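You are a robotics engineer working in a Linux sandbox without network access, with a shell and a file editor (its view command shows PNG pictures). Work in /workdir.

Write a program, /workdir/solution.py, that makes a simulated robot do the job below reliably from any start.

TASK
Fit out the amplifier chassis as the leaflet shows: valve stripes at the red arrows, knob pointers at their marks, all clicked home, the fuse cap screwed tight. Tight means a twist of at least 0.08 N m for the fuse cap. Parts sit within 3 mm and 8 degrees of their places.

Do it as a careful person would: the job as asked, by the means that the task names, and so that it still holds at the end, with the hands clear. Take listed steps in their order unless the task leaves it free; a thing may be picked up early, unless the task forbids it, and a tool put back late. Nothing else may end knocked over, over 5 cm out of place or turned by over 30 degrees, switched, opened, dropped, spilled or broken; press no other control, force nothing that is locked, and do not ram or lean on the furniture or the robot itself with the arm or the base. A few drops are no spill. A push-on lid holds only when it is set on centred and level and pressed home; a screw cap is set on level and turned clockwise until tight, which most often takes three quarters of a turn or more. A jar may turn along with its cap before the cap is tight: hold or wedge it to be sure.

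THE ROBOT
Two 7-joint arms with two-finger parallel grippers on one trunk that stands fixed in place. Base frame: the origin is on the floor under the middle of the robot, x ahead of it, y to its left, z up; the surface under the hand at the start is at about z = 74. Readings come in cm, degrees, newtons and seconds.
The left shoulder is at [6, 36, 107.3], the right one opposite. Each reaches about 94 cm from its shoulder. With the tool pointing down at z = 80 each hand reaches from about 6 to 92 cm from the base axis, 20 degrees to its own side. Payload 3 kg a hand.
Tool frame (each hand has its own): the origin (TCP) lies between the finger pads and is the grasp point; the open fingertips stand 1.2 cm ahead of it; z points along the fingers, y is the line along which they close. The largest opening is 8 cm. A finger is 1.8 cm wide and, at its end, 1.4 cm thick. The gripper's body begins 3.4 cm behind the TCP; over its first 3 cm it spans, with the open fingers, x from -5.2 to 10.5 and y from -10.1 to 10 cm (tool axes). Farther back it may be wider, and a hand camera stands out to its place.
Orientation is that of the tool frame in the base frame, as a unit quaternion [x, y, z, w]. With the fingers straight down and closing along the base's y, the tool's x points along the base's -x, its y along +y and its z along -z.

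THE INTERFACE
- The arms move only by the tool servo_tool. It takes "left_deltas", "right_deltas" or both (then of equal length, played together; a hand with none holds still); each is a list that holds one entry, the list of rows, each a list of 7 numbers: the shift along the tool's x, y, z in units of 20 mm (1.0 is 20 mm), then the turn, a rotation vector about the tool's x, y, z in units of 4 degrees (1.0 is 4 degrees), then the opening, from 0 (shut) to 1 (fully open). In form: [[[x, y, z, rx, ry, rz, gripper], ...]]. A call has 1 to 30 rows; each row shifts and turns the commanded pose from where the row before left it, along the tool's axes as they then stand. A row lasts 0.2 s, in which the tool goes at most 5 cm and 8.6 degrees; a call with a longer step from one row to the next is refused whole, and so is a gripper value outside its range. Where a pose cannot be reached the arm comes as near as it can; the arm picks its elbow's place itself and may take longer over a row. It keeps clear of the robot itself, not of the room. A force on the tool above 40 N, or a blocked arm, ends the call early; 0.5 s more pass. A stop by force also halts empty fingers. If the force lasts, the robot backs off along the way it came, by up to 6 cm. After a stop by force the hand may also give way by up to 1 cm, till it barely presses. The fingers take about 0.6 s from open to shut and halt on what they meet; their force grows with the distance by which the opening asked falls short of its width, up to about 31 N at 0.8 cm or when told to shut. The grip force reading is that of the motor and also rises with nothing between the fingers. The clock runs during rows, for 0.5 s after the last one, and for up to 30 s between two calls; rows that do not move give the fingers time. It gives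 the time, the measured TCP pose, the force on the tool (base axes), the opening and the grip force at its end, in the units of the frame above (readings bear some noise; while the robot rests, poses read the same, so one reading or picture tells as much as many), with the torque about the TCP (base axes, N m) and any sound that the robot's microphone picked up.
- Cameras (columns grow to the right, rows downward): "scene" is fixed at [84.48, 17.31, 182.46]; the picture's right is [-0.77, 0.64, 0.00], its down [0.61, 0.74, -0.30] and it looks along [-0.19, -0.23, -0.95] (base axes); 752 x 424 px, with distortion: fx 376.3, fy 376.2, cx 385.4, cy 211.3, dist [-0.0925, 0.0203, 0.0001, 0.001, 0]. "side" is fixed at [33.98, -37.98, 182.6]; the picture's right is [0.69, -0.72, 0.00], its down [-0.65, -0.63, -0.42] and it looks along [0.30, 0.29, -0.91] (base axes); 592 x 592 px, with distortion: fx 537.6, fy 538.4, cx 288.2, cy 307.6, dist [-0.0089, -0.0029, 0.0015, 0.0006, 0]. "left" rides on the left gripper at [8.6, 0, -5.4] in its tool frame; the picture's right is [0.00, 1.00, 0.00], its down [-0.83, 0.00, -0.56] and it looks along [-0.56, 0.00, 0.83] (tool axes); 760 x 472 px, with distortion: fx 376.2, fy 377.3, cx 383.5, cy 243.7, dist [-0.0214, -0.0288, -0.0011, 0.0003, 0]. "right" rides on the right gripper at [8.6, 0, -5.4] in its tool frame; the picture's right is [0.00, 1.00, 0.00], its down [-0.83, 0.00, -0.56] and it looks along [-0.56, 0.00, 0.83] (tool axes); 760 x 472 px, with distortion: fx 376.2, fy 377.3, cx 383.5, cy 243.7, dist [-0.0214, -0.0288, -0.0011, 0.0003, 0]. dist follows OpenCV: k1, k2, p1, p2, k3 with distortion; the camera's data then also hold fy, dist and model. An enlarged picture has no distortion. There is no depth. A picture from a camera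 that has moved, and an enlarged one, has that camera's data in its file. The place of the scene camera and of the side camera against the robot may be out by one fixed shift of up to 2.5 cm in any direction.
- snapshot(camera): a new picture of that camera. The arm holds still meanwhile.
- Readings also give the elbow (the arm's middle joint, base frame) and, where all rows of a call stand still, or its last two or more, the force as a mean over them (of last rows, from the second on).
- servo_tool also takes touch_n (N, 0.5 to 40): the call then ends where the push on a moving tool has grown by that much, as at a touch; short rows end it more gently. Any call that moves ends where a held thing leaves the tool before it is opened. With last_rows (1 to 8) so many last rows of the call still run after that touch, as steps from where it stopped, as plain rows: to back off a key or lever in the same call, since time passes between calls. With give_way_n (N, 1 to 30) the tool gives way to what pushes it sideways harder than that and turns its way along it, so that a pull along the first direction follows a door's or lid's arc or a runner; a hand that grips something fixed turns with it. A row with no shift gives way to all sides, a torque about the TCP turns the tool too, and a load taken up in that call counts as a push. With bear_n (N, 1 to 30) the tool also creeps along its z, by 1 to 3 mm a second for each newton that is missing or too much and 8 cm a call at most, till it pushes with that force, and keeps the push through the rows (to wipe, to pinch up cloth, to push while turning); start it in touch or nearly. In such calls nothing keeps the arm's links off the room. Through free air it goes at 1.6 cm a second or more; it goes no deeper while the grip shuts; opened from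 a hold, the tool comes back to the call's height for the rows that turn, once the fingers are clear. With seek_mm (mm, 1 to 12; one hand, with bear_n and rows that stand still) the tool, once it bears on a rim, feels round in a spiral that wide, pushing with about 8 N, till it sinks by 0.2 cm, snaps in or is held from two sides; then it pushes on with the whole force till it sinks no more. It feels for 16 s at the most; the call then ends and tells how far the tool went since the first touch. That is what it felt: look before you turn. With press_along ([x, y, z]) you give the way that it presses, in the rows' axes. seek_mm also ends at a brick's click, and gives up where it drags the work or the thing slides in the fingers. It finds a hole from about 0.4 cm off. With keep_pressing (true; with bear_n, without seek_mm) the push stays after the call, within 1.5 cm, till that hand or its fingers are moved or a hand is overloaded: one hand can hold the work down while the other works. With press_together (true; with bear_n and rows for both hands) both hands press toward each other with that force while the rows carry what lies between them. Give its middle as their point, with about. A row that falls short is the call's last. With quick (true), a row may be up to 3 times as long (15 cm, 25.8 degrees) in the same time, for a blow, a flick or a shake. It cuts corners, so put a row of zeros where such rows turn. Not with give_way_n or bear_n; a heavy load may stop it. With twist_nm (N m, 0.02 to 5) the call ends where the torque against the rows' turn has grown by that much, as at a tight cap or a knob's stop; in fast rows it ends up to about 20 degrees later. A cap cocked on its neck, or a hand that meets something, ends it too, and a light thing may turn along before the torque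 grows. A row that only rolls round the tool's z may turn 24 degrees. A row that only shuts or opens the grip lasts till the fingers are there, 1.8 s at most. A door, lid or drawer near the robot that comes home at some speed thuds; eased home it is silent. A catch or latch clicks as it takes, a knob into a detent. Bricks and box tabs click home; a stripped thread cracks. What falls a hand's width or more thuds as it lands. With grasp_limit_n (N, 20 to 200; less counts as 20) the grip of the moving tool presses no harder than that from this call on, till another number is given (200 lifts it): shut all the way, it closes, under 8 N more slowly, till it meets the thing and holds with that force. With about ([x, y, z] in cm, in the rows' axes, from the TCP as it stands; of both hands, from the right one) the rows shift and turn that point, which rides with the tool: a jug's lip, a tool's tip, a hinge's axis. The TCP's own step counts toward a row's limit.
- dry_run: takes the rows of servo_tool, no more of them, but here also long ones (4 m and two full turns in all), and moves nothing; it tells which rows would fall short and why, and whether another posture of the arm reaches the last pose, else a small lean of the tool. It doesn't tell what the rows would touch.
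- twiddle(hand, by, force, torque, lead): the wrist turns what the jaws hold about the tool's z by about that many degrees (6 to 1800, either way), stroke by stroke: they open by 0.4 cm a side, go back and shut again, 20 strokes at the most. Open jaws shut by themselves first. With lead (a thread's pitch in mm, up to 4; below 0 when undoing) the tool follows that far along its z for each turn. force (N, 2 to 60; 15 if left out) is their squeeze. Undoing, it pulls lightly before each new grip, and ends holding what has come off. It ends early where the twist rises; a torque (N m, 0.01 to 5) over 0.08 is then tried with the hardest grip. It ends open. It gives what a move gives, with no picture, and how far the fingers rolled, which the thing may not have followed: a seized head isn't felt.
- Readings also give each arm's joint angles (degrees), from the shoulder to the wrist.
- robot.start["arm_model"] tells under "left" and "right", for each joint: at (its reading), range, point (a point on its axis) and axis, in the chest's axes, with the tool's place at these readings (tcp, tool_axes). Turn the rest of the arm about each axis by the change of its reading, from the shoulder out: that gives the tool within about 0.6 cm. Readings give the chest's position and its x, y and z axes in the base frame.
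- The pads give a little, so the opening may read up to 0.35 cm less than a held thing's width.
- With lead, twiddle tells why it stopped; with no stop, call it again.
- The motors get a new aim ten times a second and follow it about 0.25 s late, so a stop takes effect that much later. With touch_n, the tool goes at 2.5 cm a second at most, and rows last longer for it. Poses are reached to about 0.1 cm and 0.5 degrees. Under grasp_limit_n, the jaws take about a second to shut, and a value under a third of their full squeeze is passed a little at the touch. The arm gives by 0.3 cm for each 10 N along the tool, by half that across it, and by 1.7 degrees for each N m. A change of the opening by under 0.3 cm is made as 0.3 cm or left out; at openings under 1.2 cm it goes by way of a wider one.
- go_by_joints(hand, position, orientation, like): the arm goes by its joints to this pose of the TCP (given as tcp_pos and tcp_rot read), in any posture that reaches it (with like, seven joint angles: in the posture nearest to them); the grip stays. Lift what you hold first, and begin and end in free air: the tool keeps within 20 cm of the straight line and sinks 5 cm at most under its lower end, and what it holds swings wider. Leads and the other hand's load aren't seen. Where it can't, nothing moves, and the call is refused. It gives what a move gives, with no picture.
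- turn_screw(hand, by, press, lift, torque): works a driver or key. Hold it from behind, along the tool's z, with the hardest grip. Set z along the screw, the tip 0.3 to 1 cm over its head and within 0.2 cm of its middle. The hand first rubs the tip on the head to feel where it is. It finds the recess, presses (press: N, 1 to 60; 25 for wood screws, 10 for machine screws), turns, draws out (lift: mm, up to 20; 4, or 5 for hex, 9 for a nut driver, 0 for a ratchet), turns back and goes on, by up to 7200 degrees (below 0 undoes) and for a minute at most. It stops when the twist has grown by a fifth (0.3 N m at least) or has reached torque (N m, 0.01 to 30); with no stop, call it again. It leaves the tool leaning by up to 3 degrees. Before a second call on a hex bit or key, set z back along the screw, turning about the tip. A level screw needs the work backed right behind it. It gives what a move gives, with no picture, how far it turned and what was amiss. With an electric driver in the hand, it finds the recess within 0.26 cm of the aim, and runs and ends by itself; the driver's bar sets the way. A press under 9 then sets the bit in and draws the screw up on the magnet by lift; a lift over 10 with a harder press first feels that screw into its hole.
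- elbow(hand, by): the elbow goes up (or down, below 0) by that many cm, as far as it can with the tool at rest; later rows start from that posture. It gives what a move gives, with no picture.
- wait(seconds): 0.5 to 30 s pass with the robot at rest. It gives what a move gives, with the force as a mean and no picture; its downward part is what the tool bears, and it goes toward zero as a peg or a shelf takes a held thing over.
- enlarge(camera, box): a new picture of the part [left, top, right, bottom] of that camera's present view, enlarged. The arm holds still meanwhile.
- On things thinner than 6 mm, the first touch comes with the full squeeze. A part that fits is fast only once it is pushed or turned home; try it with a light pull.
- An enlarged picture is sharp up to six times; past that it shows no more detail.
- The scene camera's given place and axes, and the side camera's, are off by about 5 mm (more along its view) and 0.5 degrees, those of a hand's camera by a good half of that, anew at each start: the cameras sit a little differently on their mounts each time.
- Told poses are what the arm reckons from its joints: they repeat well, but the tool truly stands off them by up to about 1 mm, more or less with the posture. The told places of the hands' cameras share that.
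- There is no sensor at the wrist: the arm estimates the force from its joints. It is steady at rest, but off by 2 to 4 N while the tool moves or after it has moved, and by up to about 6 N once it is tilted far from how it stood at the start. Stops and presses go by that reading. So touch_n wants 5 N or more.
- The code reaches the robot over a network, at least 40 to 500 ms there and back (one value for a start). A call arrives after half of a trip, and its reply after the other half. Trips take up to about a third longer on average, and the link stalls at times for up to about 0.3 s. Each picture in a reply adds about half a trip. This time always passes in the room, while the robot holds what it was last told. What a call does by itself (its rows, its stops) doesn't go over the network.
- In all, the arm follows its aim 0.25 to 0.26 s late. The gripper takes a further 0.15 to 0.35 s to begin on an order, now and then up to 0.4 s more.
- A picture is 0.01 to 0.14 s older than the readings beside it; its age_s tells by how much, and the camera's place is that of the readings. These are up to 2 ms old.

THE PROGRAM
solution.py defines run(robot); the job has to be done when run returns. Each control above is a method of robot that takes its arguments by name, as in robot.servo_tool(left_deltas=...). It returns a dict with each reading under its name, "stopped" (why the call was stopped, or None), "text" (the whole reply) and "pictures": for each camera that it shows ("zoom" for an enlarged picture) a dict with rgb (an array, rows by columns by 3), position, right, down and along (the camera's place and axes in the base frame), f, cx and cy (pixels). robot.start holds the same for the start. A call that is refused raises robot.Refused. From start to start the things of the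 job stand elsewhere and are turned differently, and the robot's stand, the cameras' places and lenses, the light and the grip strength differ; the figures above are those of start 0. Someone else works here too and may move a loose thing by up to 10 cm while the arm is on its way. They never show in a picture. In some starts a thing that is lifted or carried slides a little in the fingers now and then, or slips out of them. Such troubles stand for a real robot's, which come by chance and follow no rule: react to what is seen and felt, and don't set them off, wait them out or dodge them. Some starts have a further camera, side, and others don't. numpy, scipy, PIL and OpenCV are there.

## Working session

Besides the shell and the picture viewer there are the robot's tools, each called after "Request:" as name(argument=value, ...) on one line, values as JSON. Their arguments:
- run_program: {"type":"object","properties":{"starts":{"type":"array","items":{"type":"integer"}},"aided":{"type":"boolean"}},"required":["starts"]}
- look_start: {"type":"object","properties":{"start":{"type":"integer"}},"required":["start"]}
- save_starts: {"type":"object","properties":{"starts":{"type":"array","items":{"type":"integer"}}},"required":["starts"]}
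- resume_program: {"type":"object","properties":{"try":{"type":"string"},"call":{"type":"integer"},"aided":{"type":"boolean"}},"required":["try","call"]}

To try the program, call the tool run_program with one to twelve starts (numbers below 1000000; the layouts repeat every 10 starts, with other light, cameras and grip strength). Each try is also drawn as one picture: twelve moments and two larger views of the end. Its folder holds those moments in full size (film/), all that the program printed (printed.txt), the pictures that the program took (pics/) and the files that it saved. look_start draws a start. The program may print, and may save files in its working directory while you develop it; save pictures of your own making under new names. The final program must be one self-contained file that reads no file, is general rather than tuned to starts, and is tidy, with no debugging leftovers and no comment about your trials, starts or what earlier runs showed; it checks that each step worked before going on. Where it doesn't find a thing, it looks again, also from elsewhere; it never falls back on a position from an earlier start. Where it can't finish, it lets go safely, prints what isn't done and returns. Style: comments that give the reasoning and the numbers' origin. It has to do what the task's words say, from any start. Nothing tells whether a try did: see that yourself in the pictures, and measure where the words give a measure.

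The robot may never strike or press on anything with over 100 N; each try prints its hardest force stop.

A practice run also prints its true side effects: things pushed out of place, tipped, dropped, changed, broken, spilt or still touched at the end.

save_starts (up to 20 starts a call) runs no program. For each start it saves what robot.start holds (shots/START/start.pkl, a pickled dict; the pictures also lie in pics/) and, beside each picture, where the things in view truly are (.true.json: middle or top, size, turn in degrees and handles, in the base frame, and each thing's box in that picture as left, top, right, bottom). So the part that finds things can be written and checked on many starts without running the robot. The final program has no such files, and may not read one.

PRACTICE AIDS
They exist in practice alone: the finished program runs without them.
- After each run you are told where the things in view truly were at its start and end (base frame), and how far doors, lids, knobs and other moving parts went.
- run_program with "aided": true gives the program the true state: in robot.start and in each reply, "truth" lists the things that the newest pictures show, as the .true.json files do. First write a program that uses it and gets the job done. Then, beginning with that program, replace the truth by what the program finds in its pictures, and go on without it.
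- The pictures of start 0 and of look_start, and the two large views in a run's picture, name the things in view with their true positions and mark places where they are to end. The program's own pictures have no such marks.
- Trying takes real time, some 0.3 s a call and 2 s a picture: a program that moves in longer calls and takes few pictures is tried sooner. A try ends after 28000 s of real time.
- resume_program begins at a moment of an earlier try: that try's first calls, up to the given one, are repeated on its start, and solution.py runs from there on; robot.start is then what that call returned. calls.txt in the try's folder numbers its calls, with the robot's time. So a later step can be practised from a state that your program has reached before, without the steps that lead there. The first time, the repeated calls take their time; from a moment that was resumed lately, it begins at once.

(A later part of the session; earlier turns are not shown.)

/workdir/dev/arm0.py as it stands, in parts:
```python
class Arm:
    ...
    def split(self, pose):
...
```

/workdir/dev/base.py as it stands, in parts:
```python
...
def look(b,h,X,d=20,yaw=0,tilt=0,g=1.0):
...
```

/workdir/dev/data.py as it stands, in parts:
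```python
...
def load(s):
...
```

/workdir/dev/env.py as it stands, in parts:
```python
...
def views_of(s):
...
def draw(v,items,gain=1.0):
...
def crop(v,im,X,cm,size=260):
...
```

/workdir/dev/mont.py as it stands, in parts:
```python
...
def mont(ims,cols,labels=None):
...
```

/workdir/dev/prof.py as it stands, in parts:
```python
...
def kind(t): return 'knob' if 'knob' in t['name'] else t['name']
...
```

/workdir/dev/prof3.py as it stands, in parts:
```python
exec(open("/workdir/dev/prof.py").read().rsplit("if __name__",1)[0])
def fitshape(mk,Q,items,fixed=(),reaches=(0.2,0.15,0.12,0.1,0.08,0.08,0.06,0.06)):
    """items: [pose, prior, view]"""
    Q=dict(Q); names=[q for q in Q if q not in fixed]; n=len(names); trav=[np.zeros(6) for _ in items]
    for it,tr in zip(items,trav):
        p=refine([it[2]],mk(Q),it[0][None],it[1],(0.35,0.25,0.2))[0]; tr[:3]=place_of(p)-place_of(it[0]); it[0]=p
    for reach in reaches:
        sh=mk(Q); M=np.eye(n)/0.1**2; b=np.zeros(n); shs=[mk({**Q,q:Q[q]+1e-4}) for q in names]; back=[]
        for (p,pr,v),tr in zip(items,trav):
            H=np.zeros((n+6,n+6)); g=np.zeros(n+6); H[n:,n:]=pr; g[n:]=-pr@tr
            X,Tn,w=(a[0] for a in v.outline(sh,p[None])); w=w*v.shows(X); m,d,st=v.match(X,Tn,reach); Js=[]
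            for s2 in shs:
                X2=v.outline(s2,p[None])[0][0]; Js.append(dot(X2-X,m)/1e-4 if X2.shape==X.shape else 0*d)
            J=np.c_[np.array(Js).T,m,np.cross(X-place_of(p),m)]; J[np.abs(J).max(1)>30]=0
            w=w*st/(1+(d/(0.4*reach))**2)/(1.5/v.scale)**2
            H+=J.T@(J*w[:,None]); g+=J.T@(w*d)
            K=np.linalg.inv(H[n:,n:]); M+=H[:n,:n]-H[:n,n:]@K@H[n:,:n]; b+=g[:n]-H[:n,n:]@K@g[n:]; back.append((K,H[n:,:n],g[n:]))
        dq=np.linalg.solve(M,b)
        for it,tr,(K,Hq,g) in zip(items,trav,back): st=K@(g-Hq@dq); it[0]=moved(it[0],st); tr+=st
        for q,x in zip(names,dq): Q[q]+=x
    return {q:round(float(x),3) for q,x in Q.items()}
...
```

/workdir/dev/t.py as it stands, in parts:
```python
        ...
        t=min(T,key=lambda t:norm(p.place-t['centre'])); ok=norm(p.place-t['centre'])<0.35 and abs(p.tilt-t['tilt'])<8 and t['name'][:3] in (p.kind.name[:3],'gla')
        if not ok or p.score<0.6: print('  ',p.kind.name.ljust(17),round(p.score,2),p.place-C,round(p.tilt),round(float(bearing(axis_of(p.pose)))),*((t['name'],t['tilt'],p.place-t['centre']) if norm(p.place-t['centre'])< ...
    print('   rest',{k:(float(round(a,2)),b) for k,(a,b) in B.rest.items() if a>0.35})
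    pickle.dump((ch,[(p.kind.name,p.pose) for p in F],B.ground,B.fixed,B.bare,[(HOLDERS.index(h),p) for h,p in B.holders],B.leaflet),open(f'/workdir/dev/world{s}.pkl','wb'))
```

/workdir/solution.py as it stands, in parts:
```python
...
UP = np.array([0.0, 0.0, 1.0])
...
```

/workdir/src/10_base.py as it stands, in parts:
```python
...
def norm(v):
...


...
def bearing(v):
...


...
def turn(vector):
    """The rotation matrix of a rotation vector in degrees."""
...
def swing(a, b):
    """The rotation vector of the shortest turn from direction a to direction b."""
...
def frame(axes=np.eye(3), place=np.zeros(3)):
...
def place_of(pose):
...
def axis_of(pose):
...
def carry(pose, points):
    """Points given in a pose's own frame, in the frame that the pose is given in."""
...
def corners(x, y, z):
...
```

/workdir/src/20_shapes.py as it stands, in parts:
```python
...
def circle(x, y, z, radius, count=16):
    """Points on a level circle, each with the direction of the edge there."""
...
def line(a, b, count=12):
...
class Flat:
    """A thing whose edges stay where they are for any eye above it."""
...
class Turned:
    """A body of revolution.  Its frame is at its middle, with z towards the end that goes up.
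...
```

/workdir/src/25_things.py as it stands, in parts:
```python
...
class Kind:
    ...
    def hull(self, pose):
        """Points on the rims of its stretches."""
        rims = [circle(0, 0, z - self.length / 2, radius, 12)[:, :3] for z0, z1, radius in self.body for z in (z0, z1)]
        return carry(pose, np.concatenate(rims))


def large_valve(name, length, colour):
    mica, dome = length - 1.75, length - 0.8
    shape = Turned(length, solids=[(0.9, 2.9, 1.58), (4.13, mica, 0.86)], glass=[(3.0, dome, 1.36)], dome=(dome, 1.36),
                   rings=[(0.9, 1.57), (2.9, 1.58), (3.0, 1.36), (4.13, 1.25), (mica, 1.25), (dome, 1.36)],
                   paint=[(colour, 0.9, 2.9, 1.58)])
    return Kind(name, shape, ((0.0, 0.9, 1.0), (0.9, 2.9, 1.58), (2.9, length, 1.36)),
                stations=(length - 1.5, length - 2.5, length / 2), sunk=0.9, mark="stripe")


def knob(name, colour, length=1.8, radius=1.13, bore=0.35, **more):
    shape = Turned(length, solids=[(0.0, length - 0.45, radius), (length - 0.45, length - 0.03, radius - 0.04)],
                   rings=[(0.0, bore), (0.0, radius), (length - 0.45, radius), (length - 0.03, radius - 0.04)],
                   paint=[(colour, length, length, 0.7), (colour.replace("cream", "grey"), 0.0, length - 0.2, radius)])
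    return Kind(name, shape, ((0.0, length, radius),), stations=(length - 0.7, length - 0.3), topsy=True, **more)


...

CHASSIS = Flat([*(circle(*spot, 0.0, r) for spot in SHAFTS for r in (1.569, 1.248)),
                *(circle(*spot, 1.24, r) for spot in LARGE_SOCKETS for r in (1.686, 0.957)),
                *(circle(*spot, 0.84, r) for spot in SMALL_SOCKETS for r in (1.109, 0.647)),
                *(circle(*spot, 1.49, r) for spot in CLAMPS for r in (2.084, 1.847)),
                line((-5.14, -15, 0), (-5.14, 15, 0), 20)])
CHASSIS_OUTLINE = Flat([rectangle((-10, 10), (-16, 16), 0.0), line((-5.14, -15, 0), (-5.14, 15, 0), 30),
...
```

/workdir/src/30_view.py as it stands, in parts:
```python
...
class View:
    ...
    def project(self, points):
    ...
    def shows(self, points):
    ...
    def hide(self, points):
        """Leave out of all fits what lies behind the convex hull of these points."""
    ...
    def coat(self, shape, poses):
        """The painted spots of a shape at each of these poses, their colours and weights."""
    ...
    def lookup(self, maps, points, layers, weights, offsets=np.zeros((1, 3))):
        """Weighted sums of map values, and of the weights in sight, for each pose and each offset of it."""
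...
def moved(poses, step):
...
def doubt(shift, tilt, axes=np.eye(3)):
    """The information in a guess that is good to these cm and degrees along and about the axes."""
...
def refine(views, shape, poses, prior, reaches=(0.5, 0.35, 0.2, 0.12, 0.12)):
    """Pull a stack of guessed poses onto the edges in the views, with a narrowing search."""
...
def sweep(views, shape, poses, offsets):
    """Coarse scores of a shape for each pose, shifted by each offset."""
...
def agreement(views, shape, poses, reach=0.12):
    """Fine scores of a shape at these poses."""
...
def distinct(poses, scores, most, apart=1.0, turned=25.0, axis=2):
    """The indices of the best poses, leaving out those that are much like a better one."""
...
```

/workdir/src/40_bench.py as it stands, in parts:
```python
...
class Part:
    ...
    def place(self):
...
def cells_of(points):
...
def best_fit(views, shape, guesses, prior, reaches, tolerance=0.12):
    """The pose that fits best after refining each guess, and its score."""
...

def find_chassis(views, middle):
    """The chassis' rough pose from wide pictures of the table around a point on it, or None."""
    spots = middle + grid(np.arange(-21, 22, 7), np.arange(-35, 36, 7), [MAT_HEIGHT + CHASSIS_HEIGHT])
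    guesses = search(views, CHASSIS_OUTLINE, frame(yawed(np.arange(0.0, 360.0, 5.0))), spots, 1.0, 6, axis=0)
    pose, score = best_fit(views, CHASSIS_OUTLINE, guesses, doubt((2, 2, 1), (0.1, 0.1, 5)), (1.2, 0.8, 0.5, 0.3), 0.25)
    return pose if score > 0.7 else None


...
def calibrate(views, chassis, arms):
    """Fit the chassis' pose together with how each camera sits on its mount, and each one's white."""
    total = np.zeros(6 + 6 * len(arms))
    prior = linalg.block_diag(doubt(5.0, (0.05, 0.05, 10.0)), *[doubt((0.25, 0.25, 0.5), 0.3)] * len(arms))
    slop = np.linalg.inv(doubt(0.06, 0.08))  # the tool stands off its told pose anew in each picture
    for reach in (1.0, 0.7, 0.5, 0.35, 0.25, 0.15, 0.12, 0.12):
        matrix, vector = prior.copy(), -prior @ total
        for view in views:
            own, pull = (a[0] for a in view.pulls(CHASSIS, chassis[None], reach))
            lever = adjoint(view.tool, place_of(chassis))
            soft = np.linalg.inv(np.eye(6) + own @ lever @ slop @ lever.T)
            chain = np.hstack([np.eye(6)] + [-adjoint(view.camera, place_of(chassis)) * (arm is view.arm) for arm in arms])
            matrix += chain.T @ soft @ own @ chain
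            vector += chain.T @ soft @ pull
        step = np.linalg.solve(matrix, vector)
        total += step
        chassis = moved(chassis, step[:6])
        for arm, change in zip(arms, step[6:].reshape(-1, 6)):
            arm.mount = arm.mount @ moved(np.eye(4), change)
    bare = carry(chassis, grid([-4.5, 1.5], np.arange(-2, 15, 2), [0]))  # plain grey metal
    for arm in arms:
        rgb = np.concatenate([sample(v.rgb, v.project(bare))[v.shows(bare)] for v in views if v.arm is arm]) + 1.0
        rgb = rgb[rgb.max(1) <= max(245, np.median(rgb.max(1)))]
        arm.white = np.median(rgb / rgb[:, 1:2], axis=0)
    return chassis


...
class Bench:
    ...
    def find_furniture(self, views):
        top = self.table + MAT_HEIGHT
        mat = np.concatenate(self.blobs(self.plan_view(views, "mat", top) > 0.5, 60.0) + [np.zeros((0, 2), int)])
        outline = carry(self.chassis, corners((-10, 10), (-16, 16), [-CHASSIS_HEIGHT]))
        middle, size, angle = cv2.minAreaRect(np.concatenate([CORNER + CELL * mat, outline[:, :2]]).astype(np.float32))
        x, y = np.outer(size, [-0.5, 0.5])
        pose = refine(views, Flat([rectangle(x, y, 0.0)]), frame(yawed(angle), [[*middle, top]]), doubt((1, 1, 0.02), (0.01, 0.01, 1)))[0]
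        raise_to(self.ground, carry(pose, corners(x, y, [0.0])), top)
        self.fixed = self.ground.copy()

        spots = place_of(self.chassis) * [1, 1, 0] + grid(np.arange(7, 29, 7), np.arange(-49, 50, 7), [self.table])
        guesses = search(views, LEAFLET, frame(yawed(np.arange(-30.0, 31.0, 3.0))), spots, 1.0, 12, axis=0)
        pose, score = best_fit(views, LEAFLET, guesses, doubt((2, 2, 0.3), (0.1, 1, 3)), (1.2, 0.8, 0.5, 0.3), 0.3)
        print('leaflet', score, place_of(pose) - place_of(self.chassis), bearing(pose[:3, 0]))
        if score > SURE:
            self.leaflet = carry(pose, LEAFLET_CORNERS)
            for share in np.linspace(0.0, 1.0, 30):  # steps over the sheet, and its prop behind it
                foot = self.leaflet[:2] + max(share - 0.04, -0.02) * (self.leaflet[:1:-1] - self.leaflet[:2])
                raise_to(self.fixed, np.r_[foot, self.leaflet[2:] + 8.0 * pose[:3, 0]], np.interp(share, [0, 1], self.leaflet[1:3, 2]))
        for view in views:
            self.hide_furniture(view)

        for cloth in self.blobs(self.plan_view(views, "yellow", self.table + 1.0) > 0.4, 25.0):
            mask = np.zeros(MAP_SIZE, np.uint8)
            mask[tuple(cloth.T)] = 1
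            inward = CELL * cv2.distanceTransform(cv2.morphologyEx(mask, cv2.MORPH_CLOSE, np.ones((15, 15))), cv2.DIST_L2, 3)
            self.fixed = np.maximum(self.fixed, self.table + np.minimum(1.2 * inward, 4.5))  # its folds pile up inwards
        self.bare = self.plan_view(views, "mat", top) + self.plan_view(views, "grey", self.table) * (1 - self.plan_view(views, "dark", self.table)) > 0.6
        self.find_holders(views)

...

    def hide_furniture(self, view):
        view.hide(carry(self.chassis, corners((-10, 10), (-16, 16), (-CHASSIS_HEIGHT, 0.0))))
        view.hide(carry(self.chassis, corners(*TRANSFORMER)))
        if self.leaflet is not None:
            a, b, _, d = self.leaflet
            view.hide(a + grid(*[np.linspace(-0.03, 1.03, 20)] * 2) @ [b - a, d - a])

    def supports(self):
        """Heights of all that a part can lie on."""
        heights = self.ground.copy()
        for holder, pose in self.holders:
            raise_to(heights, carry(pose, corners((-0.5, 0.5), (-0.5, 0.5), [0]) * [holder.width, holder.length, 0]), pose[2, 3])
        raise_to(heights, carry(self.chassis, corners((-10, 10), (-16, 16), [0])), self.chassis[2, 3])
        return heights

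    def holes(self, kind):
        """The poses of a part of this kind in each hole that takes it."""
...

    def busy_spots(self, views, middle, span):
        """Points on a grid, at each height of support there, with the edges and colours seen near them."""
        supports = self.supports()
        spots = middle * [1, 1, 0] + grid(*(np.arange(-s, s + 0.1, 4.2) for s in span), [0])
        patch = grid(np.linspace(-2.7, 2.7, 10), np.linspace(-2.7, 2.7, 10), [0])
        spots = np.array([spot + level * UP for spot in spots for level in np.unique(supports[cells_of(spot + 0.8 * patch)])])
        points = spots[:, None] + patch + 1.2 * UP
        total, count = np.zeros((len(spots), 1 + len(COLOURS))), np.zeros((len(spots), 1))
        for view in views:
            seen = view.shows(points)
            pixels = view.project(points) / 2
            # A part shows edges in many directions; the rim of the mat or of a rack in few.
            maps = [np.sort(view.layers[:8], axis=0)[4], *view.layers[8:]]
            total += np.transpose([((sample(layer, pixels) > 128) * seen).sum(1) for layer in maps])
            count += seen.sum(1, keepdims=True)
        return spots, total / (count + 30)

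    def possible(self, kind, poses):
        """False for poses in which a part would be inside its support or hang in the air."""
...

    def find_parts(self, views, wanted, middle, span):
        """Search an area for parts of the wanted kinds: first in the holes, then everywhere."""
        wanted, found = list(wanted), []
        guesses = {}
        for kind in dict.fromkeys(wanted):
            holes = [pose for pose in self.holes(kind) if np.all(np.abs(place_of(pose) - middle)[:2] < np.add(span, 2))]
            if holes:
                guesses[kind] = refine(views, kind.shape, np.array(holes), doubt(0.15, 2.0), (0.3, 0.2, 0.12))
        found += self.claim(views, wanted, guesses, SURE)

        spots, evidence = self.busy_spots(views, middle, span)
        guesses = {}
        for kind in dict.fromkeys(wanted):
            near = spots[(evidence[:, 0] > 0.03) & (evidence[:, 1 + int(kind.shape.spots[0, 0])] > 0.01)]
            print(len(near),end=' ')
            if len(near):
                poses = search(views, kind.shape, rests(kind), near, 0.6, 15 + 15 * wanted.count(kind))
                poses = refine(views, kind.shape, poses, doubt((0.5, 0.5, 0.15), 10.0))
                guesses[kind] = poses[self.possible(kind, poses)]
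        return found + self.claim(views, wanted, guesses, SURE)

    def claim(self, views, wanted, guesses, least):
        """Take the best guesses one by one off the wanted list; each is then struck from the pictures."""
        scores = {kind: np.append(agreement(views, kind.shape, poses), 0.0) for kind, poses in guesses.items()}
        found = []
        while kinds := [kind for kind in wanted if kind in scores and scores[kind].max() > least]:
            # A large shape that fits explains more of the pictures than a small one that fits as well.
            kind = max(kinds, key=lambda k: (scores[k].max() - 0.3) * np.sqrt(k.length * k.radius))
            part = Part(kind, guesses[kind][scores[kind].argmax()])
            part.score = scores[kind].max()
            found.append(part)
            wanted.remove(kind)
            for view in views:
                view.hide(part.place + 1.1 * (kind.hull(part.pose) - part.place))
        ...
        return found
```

```bash
cd /workdir; cat > dev/look.py <<'E'
exec(open("/workdir/dev/env.py").read())
import pickle
KINDS={q.kind.name:q.kind for q in SEATS}
def setup(s):
    V,T,arms=views_of(s); C=np.array([t['centre'] for t in T if 'chassis' in t['name']][0]); C[2]=79.3
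    ch=calibrate([v for v in V if v.tag=='cal'],frame(place=C),list(arms.values()))
    W=pickle.load(open(f'/workdir/dev/world{s}.pkl','rb'))
    return [v for v in V if v.tag=='survey'],T,C,[Part(KINDS[n],p) for n,p in W[1]]
if __name__=='__main__':
    ims=[]
    for a in sys.argv[1:]:
        s,x,y,z,cm=map(float,a.split(',')); V,T,C,F=setup(int(s)); X=C+[x,y,z]
        L=sorted([v for v in V if v.shows(X[None])[0]],key=lambda v:norm(v.project(X[None])[0]-[380,236]))[:5]
        row=[crop(v,draw(v,[(p.kind.shape,p.pose) for p in F],1.2),X,cm,300) for v in L]
        ims+=row+[np.zeros((300,300,3),np.uint8)]*(5-len(row))
    cv2.imwrite('/workdir/pics/a.png',mont(ims,5))
E
python3 dev/look.py 2,0.4,22.5,-1.9,13 1,-3.4,19.5,-3,10 4,-17.1,37.4,-4,6 0,12.3,-23.2,-3,10
```

```text
(no output)
```

View /workdir/pics/a.png

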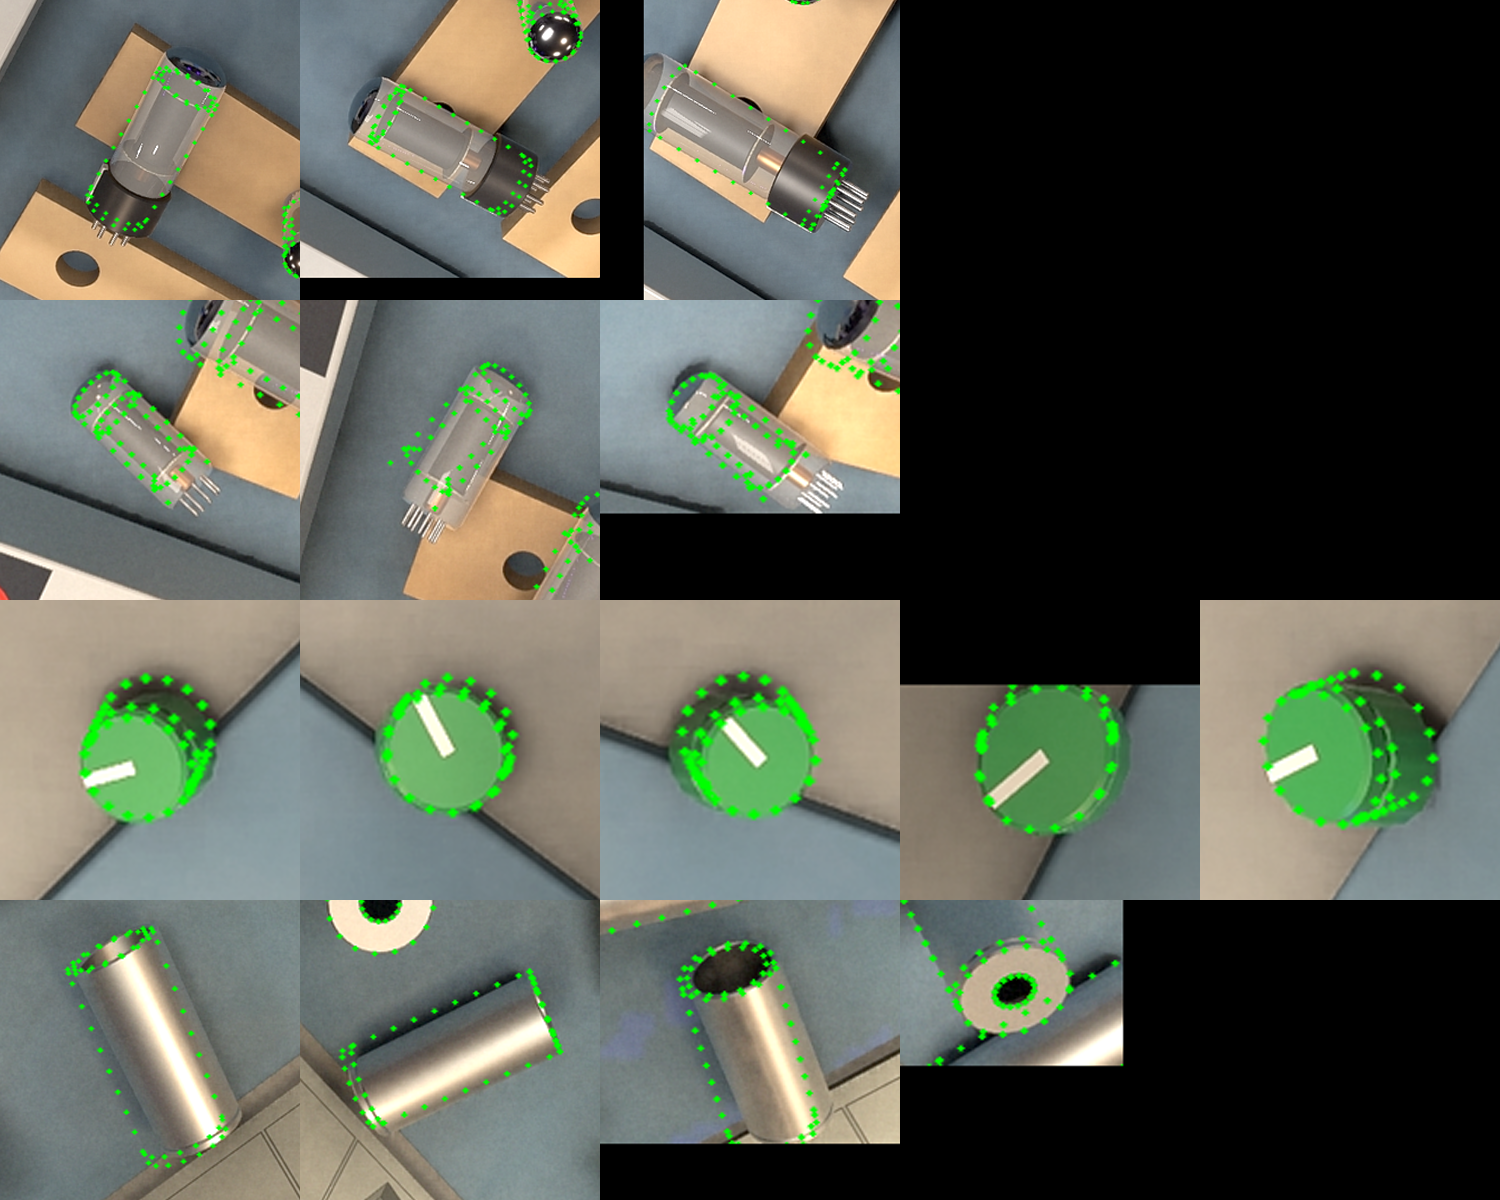

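```bash
cd /workdir; python3 - <<'E'
p='src/40_bench.py'; s=open(p).read()
i=s.index('    def hide_furniture'); j=s.index('    def supports')
s=s[:i]+'''    def hide_chassis(self, views):
        for view in views:
            view.hide(carry(self.chassis, corners((-10.1, 10.1), (-16.1, 16.1), [0.0])))
            view.hide(carry(self.chassis, corners(*TRANSFORMER)))

'''+s[j:]
s=s.replace('''        for view in views:
            self.hide_furniture(view)
''','''        self.hide_chassis(views)
''')
s=s.replace("        print('leaflet', score, place_of(pose) - place_of(self.chassis), bearing(pose[:3, 0]))\n","")
s=s.replace("np.minimum(1.2 * inward, 4.5)","np.minimum(0.8 * inward, 4.5)")
s=s.replace('''        supports = self.supports()
        hull = kind.hull(poses)
        low = hull[..., 2].min(-1)
        under = supports[cells_of(hull)]
        return (low < under.max(-1) + 0.5) & (place_of(poses)[:, 2] > supports[cells_of(place_of(poses))] + 0.5 * min(kind.radius, 1.0))
''','''        heights, hull = np.maximum(self.supports(), self.fixed), kind.hull(poses)
        borne = hull[..., 2].min(-1) < heights[cells_of(hull)].max(-1) + 0.6
        return borne & (place_of(poses)[:, 2] > heights[cells_of(place_of(poses))] + 0.5 * min(kind.radius, 1.0))
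''')
s=s.replace('''        spots = np.array([spot + level * UP for spot in spots for level in np.unique(supports[cells_of(spot + 0.8 * patch)])])
''','''        spots = np.array([spot + level * UP for spot in spots for level in np.unique(supports[cells_of(spot + 0.8 * patch)])
                          if self.fixed[cells_of(spot + patch)].min() < level + 2.0])
''')
s=s.replace('''                guesses[kind] = poses[self.possible(kind, poses)]
''','''                poses = poses[self.possible(kind, poses)]
                scores = agreement(views, kind.shape, poses)
                best = [k for k in distinct(poses, scores, 2 + wanted.count(kind)) if scores[k] > 0.3]
                poses = np.reshape([polish(views, kind, poses[k]) for k in best], (-1, 4, 4))
                guesses[kind] = poses[self.possible(kind, poses)]
''')
s=s.replace('''def find_chassis''','''def polish(views, kind, pose):
    """Refine from many starts around a pose: a part may lean, or a shadow may have caught the fit."""
    scatter = np.random.default_rng(0).normal(size=(24, 6)) * np.r_[0.25, 0.25, 0.3, np.radians([13.0, 13.0, 9.0])]
    scatter[0] = 0.0
    for share in (1.0, 0.5):
        pose, score = best_fit(views, kind.shape, moved(pose, share * scatter), doubt(0.5, 20.0), (0.35, 0.25, 0.15, 0.12))
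    return pose


def find_chassis''')
open(p,'w').write(s)
E
export OMP_NUM_THREADS=1 OPENBLAS_NUM_THREADS=1; (python3 dev/t.py 0 1 2 > /tmp/a.txt 2>&1 &  python3 dev/t.py 4 6 7 > /tmp/b.txt 2>&1; wait); cat /tmp/a.txt /tmp/b.txt | sed 's/array//g'
```

```text
250 271 271 22 250 4 22 7 22 64 
start 0 10 48 18 3
   yellow knob       0.97 [ -7.5 -20.3  -3.5] 4 -176
   fuse cap          0.89 [ -3.3 -48.4  -4.1] 3 152
   white knob        0.95 [-16.8  31.6  -3.9] 25 173
   rest {'output valve': (0.4, ([-10.9,  -2.9,   1.2])), 'fuse cap': (0.68, ([-8.7, 15.2,  0.9]))}
202 228 228 32 202 5 32 6 22 62 
start 1 11 39 17 3
   yellow knob       0.99 [ -5.2 -19.2  -3.5] 3 -171
   fuse cap          0.89 [-19.  -43.7  -4.2] 89 -176
   white knob        0.96 [-11.6  28.   -3.7] 5 -173
   small valve       0.69 [-3.5 19.9 -3.2] 107 171 small valve 118 [ 0.2  0.1 -0.7]
   rest {'output valve': (0.39, ([-11.4,  -2.9,   1.5])), 'small valve': (0.54, ([ 17.4, -18.9,  -1.4]))}
241 259 259 27 241 5 27 6 22 54 
start 2 11 44 17 3
   fuse cap          0.92 [ -6.4 -49.4  -4.2] 1 -177
   blue knob         0.96 [-15.2  20.7  -3.7] 8 156 blue pointer knob 0 [-0.  -0.1 -0.1]
   white knob        0.96 [-26.2  29.4  -4.4] 2 120
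   yellow knob       0.95 [-16.9 -26.4  -4. ] 28 175
   rest {'output valve': (0.44, ([-10.7,  -2.3,   1.1])), 'fuse cap': (0.72, ([-8.6, 15.2,  1.3]))}
251 22 228 6 22 4 18 53 
start 4 11 20 18 3
   screening can     0.76 [-8.8 13.7  1.8] 96 89
   white knob        0.98 [-11.1  31.4  -3.7] 2 174
   yellow knob       0.97 [-17.1 -26.4  -3.9] 25 178
   fuse cap          0.86 [ -6.1 -46.9  -4.1] 89 -87
   rest {'screening can': (0.72, ([ 11.1, -25.8,  -3.2]))}
179 189 24 179 6 24 6 12 55 
start 6 10 30 18 3
   yellow knob       0.96 [-17.6 -25.3  -4.5] 4 148
   white knob        0.93 [-26.4  28.5  -4.6] 9 -165
   fuse cap          0.78 [ -9.8 -47.   -4.2] 88 -80
   rest {'output valve': (0.4, ([-11.3,  -8.2,   1.8]))}
243 29 217 3 29 6 20 45 
start 7 10 19 18 3
   fuse cap          0.95 [-23.8 -35.4  -4.2] 6 58
   yellow knob       0.98 [ -6.3 -19.6  -3.7] 4 173
   white knob        0.98 [-13.   34.6  -3.6] 3 -166
   rest {}
```

```bash
cd /workdir; cat > dev/t2.py <<'E'
exec(open("/workdir/dev/look.py").read().rsplit("if __name__",1)[0])
np.set_printoptions(precision=2,suppress=True,linewidth=200)
inst=pickle.load(open('/workdir/dev/inst.pkl','rb')); ims=[]
for s,name in ((1,'output valve'),(2,'output valve'),(1,'small valve')):
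    V,T,C,F=setup(s); k=KINDS[name]
    for (ss,n,c),(_,p,a,t) in inst.items():
        if ss==s and n==name and t['tilt']>0:
            q=polish(V,k,p); print(s,t,a,agreement(V,k.shape,np.array([p,q])),place_of(q)-C,axis_of(q))
            L=[v for v in V if v.shows(place_of(p)[None])[0]]
            for v in L:
                X,col,w=v.coat(k.shape,q[None]); e=v.lookup(v.paints,X,col,w)[:,0,0]; print('   ',e)
            print(sweep(L,k.shape,q[None],np.zeros((1,3))))
            row=[crop(v,draw(v,[(k.shape,q)],1.2),place_of(p),13,300) for v in L[:5]]; ims+=row+[np.zeros((300,300,3),np.uint8)]*(5-len(row))
cv2.imwrite('/workdir/pics/a.png',mont(ims,5))
E
python3 dev/t2.py
```

```text
1 {'name': 'output valve', 'centre': [66.7, 13.8, 77.5], 'size': [3.2, 3.2, 9.3], 'yaw': 85.0, 'tilt': 93, 'foot_top_z': [75.1, 80.0]} 0.7442117512257447 [0.74 0.76] [ 0.1  24.95 -1.77] [-0.99  0.1  -0.05]
    [4.97 4.97]
    [5.58 5.58]
    [4.85 5.28]
[[0.82]]
2 {'name': 'output valve', 'centre': [71.8, 21.6, 77.5], 'size': [3.2, 3.2, 9.3], 'yaw': 107.0, 'tilt': 92, 'foot_top_z': [75.4, 79.6]} 0.6509770914774754 [0.73 0.75] [ 0.14 22.55 -1.85] [-0.99 -0.11 -0.03]
    [3.07 4.89]
    [4.11 5.57]
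    [5.32 5.32]
[[0.78]]
1 {'name': 'small valve', 'centre': [62.8, 8.8, 76.8], 'size': [2.0, 2.0, 5.7], 'yaw': 30.0, 'tilt': 118, 'foot_top_z': [74.2, 79.3]} 0.7183706257211114 [0.76 0.81] [-3.6  19.94 -2.57] [-0.86  0.15 -0.49]
    [2.64 2.64]
    [2.61 2.61]
    [2.66 2.66]
[[0.81]]
```

View /workdir/pics/a.png

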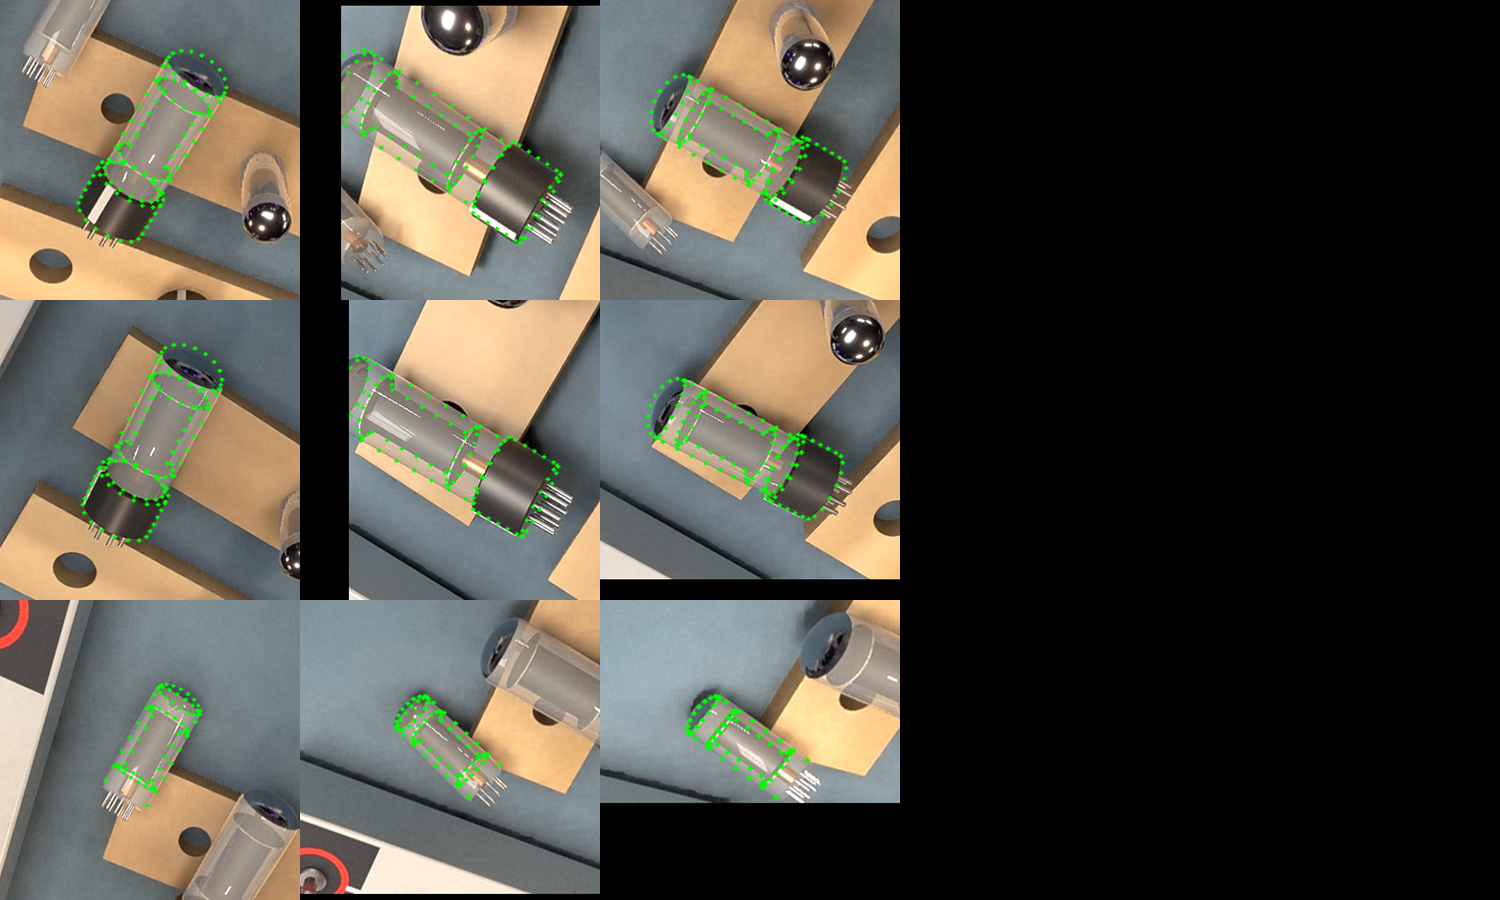

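```bash
cd /workdir; cat > dev/t2.py <<'E'
exec(open("/workdir/dev/look.py").read().rsplit("if __name__",1)[0])
src=open('/workdir/dev/prof3.py').read(); exec(src[src.index('def fitshape'):src.index("if __name__=='__main__'")])
def big(L,Q): return Turned(L,[(Q['b0'],Q['b1'],Q['br']),(Q['m0'],L-Q['m1'],Q['ar'])],[(Q['b0'],Q['br']),(Q['b1'],Q['br']),(Q['g0'],Q['gr']),(Q['m0'],Q['mr']),(L-Q['m1'],Q['mr']),(L-Q['d'],Q['gr'])],[('dark',1,2.8,1.6)],[(3.1,L-0.9,Q['gr'])],(L-Q['d'],Q['gr']))
D={}
for s in (0,1,2,3,4,5,6):
    V,T,C,F=setup(s)
    for p in F:
        t=min(T,key=lambda t:norm(p.place-t['centre']))
        if t['name']==p.kind.name and p.kind.mark=='stripe':
            pose=frame(place=t['centre']) if t['tilt']==0 else frame(p.pose[:3,:3],t['centre'])
            for v in V:
                if norm(v.project(p.place[None])[0]-[380,236])<200:
                    v.scale=v.f/norm(p.place-place_of(v.camera)); D.setdefault((p.kind.length,t['tilt']>0),[]).append([pose.copy(),doubt((0.08,0.08,0.04),0.3 if t['tilt']==0 else 1),v])
for (L,ly),I in D.items():
    for Q in (dict(b0=0.9,b1=2.9,br=1.58,g0=3.0,gr=1.36,m0=4.13,m1=1.75,mr=1.25,ar=0.86,d=0.8),dict(b0=1.0,b1=3.05,br=1.58,g0=3.15,gr=1.36,m0=4.3,m1=1.55,mr=1.25,ar=0.86,d=0.6)):
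        print(L,ly,len(I),fitshape(lambda Q:big(L,Q),Q,[[a.copy(),b,c] for a,b,c in I]))
E
python3 dev/t2.py
```

```text
7.7 False 14 {'b0': 1.288, 'b1': 3.13, 'br': 1.595, 'g0': 3.125, 'gr': 1.32, 'm0': 4.101, 'm1': 1.099, 'mr': 1.272, 'ar': 0.853, 'd': 0.588}
7.7 False 14 {'b0': 1.294, 'b1': 3.133, 'br': 1.595, 'g0': 3.147, 'gr': 1.322, 'm0': 4.112, 'm1': 0.942, 'mr': 1.274, 'ar': 0.853, 'd': 0.563}
9.3 False 16 {'b0': 1.215, 'b1': 3.051, 'br': 1.594, 'g0': 3.074, 'gr': 1.312, 'm0': 4.284, 'm1': 1.614, 'mr': 1.254, 'ar': 0.858, 'd': 0.618}
9.3 False 16 {'b0': 1.223, 'b1': 3.064, 'br': 1.594, 'g0': 3.088, 'gr': 1.312, 'm0': 4.297, 'm1': 1.593, 'mr': 1.253, 'ar': 0.858, 'd': 0.593}
9.3 True 13 {'b0': 1.212, 'b1': 3.093, 'br': 1.565, 'g0': 3.185, 'gr': 1.404, 'm0': 4.34, 'm1': 1.562, 'mr': 1.239, 'ar': 0.862, 'd': 0.566}
9.3 True 13 {'b0': 1.211, 'b1': 3.106, 'br': 1.566, 'g0': 3.184, 'gr': 1.402, 'm0': 4.346, 'm1': 1.546, 'mr': 1.241, 'ar': 0.862, 'd': 0.554}
```

```bash
cd /workdir; python3 - <<'E'
p='src/25_things.py'; s=open(p).read()
i=s.index('def large_valve'); j=s.index('def knob')
s=s[:i]+'''def large_valve(name, length, colour):
    low, high = 3.1 + np.multiply([0.197, 0.745], length - 3.1)  # the mica discs at the ends of its anode
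    dome = length - 0.58
    shape = Turned(length, solids=[(1.21, 3.09, 1.58), (low, high, 0.86)], glass=[(3.14, dome, 1.36)], dome=(dome, 1.36),
                   rings=[(1.21, 1.58), (3.09, 1.58), (3.14, 1.36), (low, 1.25), (high, 1.25), (dome, 1.36)],
                   paint=[(colour, 1.21, 3.09, 1.58)])
    return Kind(name, shape, ((0.0, 1.2, 1.0), (1.2, 3.1, 1.58), (3.1, length, 1.38)),
                stations=(length - 1.5, length - 2.5, length / 2), sunk=0.9, mark="stripe")


'''+s[j:]
s=s.replace('''        """Points on the rims of its stretches."""
        rims = [circle(0, 0, z - self.length / 2, radius, 12)[:, :3] for z0, z1, radius in self.body for z in (z0, z1)]
''','''        """Points on hoops around it."""
        rims = [circle(0, 0, z - self.length / 2, radius, 12)[:, :3]
                for z0, z1, radius in self.body for z in np.linspace(z0, z1, 2 + int((z1 - z0) / 1.5))]
''')
open(p,'w').write(s)
p='src/40_bench.py'; s=open(p).read()
s=s.replace('''    for share in (1.0, 0.5):
        pose, score = best_fit(views, kind.shape, moved(pose, share * scatter), doubt(0.5, 20.0), (0.35, 0.25, 0.15, 0.12))
    return pose
''','''    before = 0.3
    for share in (1.0, -1.0, 0.7, -0.7, 0.5):
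        pose, score = best_fit(views, kind.shape, moved(pose, share * scatter), doubt(0.5, 20.0), (0.35, 0.25, 0.15, 0.12))
        if score < before + 0.015:
            break
        before = score
    return pose
''')
s=s.replace('''    def find_parts(''','''    def settle(self, views, kind, pose):
        """The nearest pose at rest on a level top or in a hole, unless the pictures speak against it."""
        level = np.median(self.supports()[cells_of(kind.hull(pose))])
        along = axis_of(pose)
        if abs(along[2]) > 0.7:
            rest = frame(turn(swing(along, UP * np.sign(along[2]))) @ pose[:3, :3], [*pose[:2, 3], level + kind.length / 2])
            rest[2, 3] -= kind.sunk * any(norm((place_of(hole) - place_of(pose))[:2]) < 0.6 for hole in self.holes(kind))
            prior = doubt((0.3, 0.3, 0.01), 0.1)
        else:
            rest = frame(turn(swing(along, along * [1, 1, 0])) @ pose[:3, :3], [*pose[:2, 3], level + kind.radius])
            prior = doubt((0.3, 0.3, 0.05), (1.5, 1.5, 10.0))
        if abs(rest[2, 3] - pose[2, 3]) > 0.5:
            return pose
        rest = refine(views, kind.shape, rest[None], prior, (0.25, 0.15, 0.12, 0.12))[0]
        at_rest, free = agreement(views, kind.shape, np.array([rest, pose]))
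        return rest if at_rest > free - 0.06 else pose

    def find_parts(''')
s=s.replace("part = Part(kind, guesses[kind][scores[kind].argmax()])","part = Part(kind, self.settle(views, kind, guesses[kind][scores[kind].argmax()]))")
s=s.replace("if self.fixed[cells_of(spot + patch)].min() < level + 2.0])","if self.fixed[cells_of(spot + patch)].min() < level + 2.0 and (level > self.table + 4.0) == on_chassis])")
s=s.replace("def busy_spots(self, views, middle, span):","def busy_spots(self, views, middle, span, on_chassis):").replace("self.busy_spots(views, middle, span)","self.busy_spots(views, middle, span, on_chassis)").replace("def find_parts(self, views, wanted, middle, span):","def find_parts(self, views, wanted, middle, span, on_chassis=False):")
s=s.replace("            print(len(near),end=' ')\n","")
open(p,'w').write(s)
E
sed -i 's/ok=norm(p.place-t\[.centre.\])<0.35/ok=norm(p.place-t["centre"])<0.2/; s/if not ok or p.score<0.6/if (not ok and (p.tilt>1 or p.kind.name[:4] not in ("yell","whit","fuse"))) or p.score<0.6/' dev/t.py
export OMP_NUM_THREADS=1 OPENBLAS_NUM_THREADS=1; (python3 dev/t.py 0 1 2 3 5 9 17 > /tmp/a.txt 2>&1 &  python3 dev/t.py 4 6 7 8 11 14 > /tmp/b.txt 2>&1; wait); cat /tmp/a.txt /tmp/b.txt | sed 's/array//g' | grep -v '^$'
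```

```text
start 0 11 47 18 3
   rectifier valve   0.84 [ 8.5 36.9 -0.2] 0 -95 rectifier valve 0 [ 0.  -0.1  0.2]
   output valve      0.65 [ 8.5 29.9  0.6] 0 -118 output valve 0 [ 0.  -0.1  0.2]
   small valve       0.82 [-0.5 29.9 -1. ] 0 -99 small valve 0 [-0.  -0.1  0.2]
   output valve      0.77 [13.4 23.3 -2.8] 91 -79 output valve 92 [ 0.  -0.   0.2]
   screening can     0.87 [ 10.  -30.1  -1.1] 0 176 screening can 0 [-0.  -0.1  0.2]
   white knob        0.96 [-16.8  31.6  -4. ] 29 179
   rest {}
start 1 11 41 17 3
   output valve      0.73 [ 8.5 30.1  0.6] 0 -62 output valve 0 [0.  0.1 0.2]
   fuse cap          0.88 [-19.  -43.7  -4. ] 90 -177
   green knob        0.91 [-15.8  39.7  -3.9] 0 -44 green pointer knob 0 [ 0.   0.1 -0.3]
   rest {}
start 2 13 48 17 3
   rectifier valve   0.86 [ 8.5 36.9 -0.3] 0 -105 rectifier valve 0 [-0.  -0.1  0.1]
   yellow knob       0.95 [-16.9 -26.4  -4. ] 28 -178
   rest {}
start 3 13 48 18 3
   rectifier valve   0.83 [ 8.5 36.8 -0.2] 0 -85 rectifier valve 0 [-0.  -0.2  0.2]
   output valve      0.73 [ 8.5 29.9  0.6] 0 175 output valve 0 [ 0.  -0.1  0.2]
   small valve       0.78 [-0.5 29.8 -1.1] 0 -131 small valve 0 [-0.  -0.2  0.1]
   screening can     0.87 [ 10.  -30.1  -1.1] 0 -160 screening can 0 [-0.  -0.1  0.2]
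   rest {}
start 5 11 45 18 3
   rectifier valve   0.83 [ 8.6 36.8 -0.3] 0 -107 rectifier valve 0 [ 0.1 -0.2  0.1]
   output valve      0.73 [ 8.5 29.8  0.5] 0 163 output valve 0 [ 0.  -0.2  0.1]
   small valve       0.77 [-0.4 29.8 -1.1] 0 -173 small valve 0 [ 0.1 -0.2  0.1]
   rest {}
start 9 11 35 18 3
   rest {}
start 17 11 23 18 3
   rectifier valve   0.85 [ 8.5 36.9 -0.2] 0 -45 rectifier valve 0 [ 0.  -0.1  0.2]
   output valve      0.77 [ 8.5 22.9  0.6] 0 124 output valve 0 [-0.  -0.1  0.2]
   output valve      0.76 [ 8.5 29.9  0.6] 0 -129 output valve 0 [-0.  -0.1  0.2]
   rest {}
start 4 11 23 18 3
   rectifier valve   0.86 [ 8.5 37.  -0.2] 0 82 rectifier valve 0 [-0.  -0.   0.2]
   output valve      0.77 [ 8.4 23.   0.6] 0 102 output valve 0 [-0.1  0.   0.2]
   output valve      0.77 [ 8.4 30.   0.6] 0 131 output valve 0 [-0.1  0.   0.2]
   screening can     0.9 [  9.9 -37.   -1.1] 0 106 screening can 0 [-0.1 -0.   0.2]
   yellow knob       0.96 [-17.1 -26.4  -3.9] 24 -180
   fuse cap          0.83 [ -6.2 -46.9  -4. ] 90 -89
   rest {}
start 6 11 30 18 3
   rectifier valve   0.81 [ 8.5 37.1 -0.2] 0 -171 rectifier valve 0 [0.  0.1 0.2]
   output valve      0.74 [ 8.5 30.1  0.6] 0 136 output valve 0 [0.  0.1 0.2]
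   white knob        0.92 [-26.4  28.5  -4.6] 10 -166
   fuse cap          0.77 [ -9.9 -46.9  -4. ] 91 -80
   rest {}
start 7 11 21 18 3
   rectifier valve   0.87 [ 8.4 37.1 -0.2] 0 -116 rectifier valve 0 [-0.1  0.1  0.2]
   output valve      0.76 [ 8.4 23.2  0.6] 0 151 output valve 0 [-0.1  0.2  0.2]
   output valve      0.74 [ 8.4 30.2  0.6] 0 -126 output valve 0 [-0.1  0.2  0.2]
   small valve       0.81 [-0.6 23.2 -1.1] 0 124 small valve 0 [-0.1  0.2  0.1]
   small valve       0.8 [-0.6 37.2 -1.1] 0 -116 small valve 0 [-0.1  0.2  0.1]
   small valve       0.75 [-0.6 30.1 -1.1] 0 -144 small valve 0 [-0.1  0.1  0.1]
   filter capacitor  0.92 [ -1.6 -33.2  -2.7] 89 -179 filter capacitor 90 [-0.   0.2 -0. ]
   filter capacitor  0.89 [-18.1 -25.3  -3.3] 99 169 filter capacitor 100 [ 0.1  0.1 -0.2]
   screening can     0.88 [ 10.  -29.8  -1.2] 0 -167 screening can 0 [0.  0.2 0.1]
   screening can     0.88 [ 10.  -22.8  -1.2] 0 95 screening can 0 [0.  0.2 0.1]
   green knob        0.96 [-11.6  39.4  -3.5] 0 -155 green pointer knob 0 [-0.1  0.2  0.1]
   blue knob         0.94 [-12.   25.8  -3.5] 0 -173 blue pointer knob 0 [-0.1  0.2  0.1]
   red knob          0.94 [ -9.8 -32.6  -3.5] 0 -67 red pointer knob 0 [0.1 0.2 0.1]
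   rest {}
start 8 12 33 17 3
   white knob        0.97 [-17.   25.7  -4. ] 23 -169
   rest {'small valve': (0.6, ([ 17.4, -19.1,  -0.8]))}
start 11 12 42 18 3
   rectifier valve   0.79 [ 8.5 37.  -0.2] 0 -136 rectifier valve 0 [-0.  -0.   0.2]
   output valve      0.67 [ 8.5 30.   0.6] 0 -166 output valve 0 [-0.  -0.   0.2]
   fuse cap          0.89 [-19.  -43.7  -4.1] 90 -177
   small valve       0.63 [ 17.4 -19.1  -1.4] 5 146
   green knob        0.83 [-15.8  39.6  -3.9] 0 -20 green pointer knob 0 [ 0.   0.  -0.3]
   rest {'small valve': (0.46, ([ 17.6, -20.8,  -2.4]))}
start 14 13 21 18 3
   yellow knob       0.94 [-17.1 -26.4  -4. ] 24 180
   fuse cap          0.85 [ -6.2 -46.8  -4.1] 90 -89
   rest {}
```

```bash
cd /workdir; python3 - <<'E'
p='src/40_bench.py'; s=open(p).read()
s=s.replace('''        heights, hull = np.maximum(self.supports(), self.fixed), kind.hull(poses)
        borne = hull[..., 2].min(-1) < heights[cells_of(hull)].max(-1) + 0.6
        return borne & (place_of(poses)[:, 2] > heights[cells_of(place_of(poses))] + 0.5 * min(kind.radius, 1.0))
''','''        supports, hull = self.supports(), kind.hull(poses)
        borne = (hull[..., 2] - supports[cells_of(hull)]).min(-1) < 0.7
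        under = np.maximum(supports, self.fixed)[cells_of(place_of(poses))]
        return borne & (place_of(poses)[:, 2] > under + 0.5 * min(kind.radius, 0.4))
''')
s=s.replace('''        level = np.median(self.supports()[cells_of(kind.hull(pose))])
''','''        hull = kind.hull(pose)
        level = min(np.unique(self.supports()[cells_of(hull)]), key=lambda height: abs(height - hull[:, 2].min()))
''')
s=s.replace("""            rest[2, 3] -= kind.sunk * any(norm((place_of(hole) - place_of(pose))[:2]) < 0.6 for hole in self.holes(kind))
""","""            rest[2, 3] = next((hole[2, 3] for hole in self.holes(kind) if norm(place_of(hole) - place_of(pose)) < 0.6), rest[2, 3])
""")
s=s.replace('''                poses = poses[self.possible(kind, poses)]
                scores =''','''                if DEBUG: print(kind.name, np.c_[place_of(poses)-place_of(self.chassis), self.possible(kind, poses), 100*agreement(views, kind.shape, poses)][:8])
                poses = poses[self.possible(kind, poses)]
                scores =''')
open(p,'w').write(s)
p='src/25_things.py'; s=open(p).read()
s=s.replace("CHASSIS = Flat([*(circle(*spot, 0.0, r)","CHASSIS = Flat([*(circle(*spot, 0.07, r)").replace("circle(*spot, 1.24, r)","circle(*spot, 1.31, r)").replace("circle(*spot, 0.84, r)","circle(*spot, 0.91, r)").replace("circle(*spot, 1.49, r)","circle(*spot, 1.56, r)").replace("line((-5.14, -15, 0), (-5.14, 15, 0), 20)","line((-5.14, -15, 0.07), (-5.14, 15, 0.07), 20)")
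open(p,'w').write(s)
E
echo "import os; DEBUG=os.environ.get('DEBUG')" >> dev/env.py
sed -i "s/    print('   rest'/    W=[q.kind for q in SEATS]; [W.remove(p.kind) for p in F]; print('   missing',[k.name for k in W],'rest'/" dev/t.py
DEBUG=1 python3 dev/t.py 2 | grep -A8 -E "^output|start"
```

```text
output valve [[ 0.3 22.5 -1.8  1.  62.9]
 [-8.2 -2.2 -2.8  0.  34.6]
 [-8.3 -1.  -2.8  0.  33.5]
 [-8.3  1.5 -2.9  0.  38. ]
 [ 0.2 22.5 -2.8  1.  45.8]
 [-8.3  0.8 -2.9  0.  36.5]
 [-8.2 -6.4 -3.   0.  39.7]
 [-8.3  2.7 -2.8  0.  33.4]]
small valve [[ -8.8  26.   -3.5   1.   87.2]
--
start 2 12 49 18 3
   yellow knob       0.95 [-16.9 -26.4  -4. ] 28 -178
   missing [] rest {'yellow knob': (0.62, array([18.8, 26.4, -4.1]))}
```

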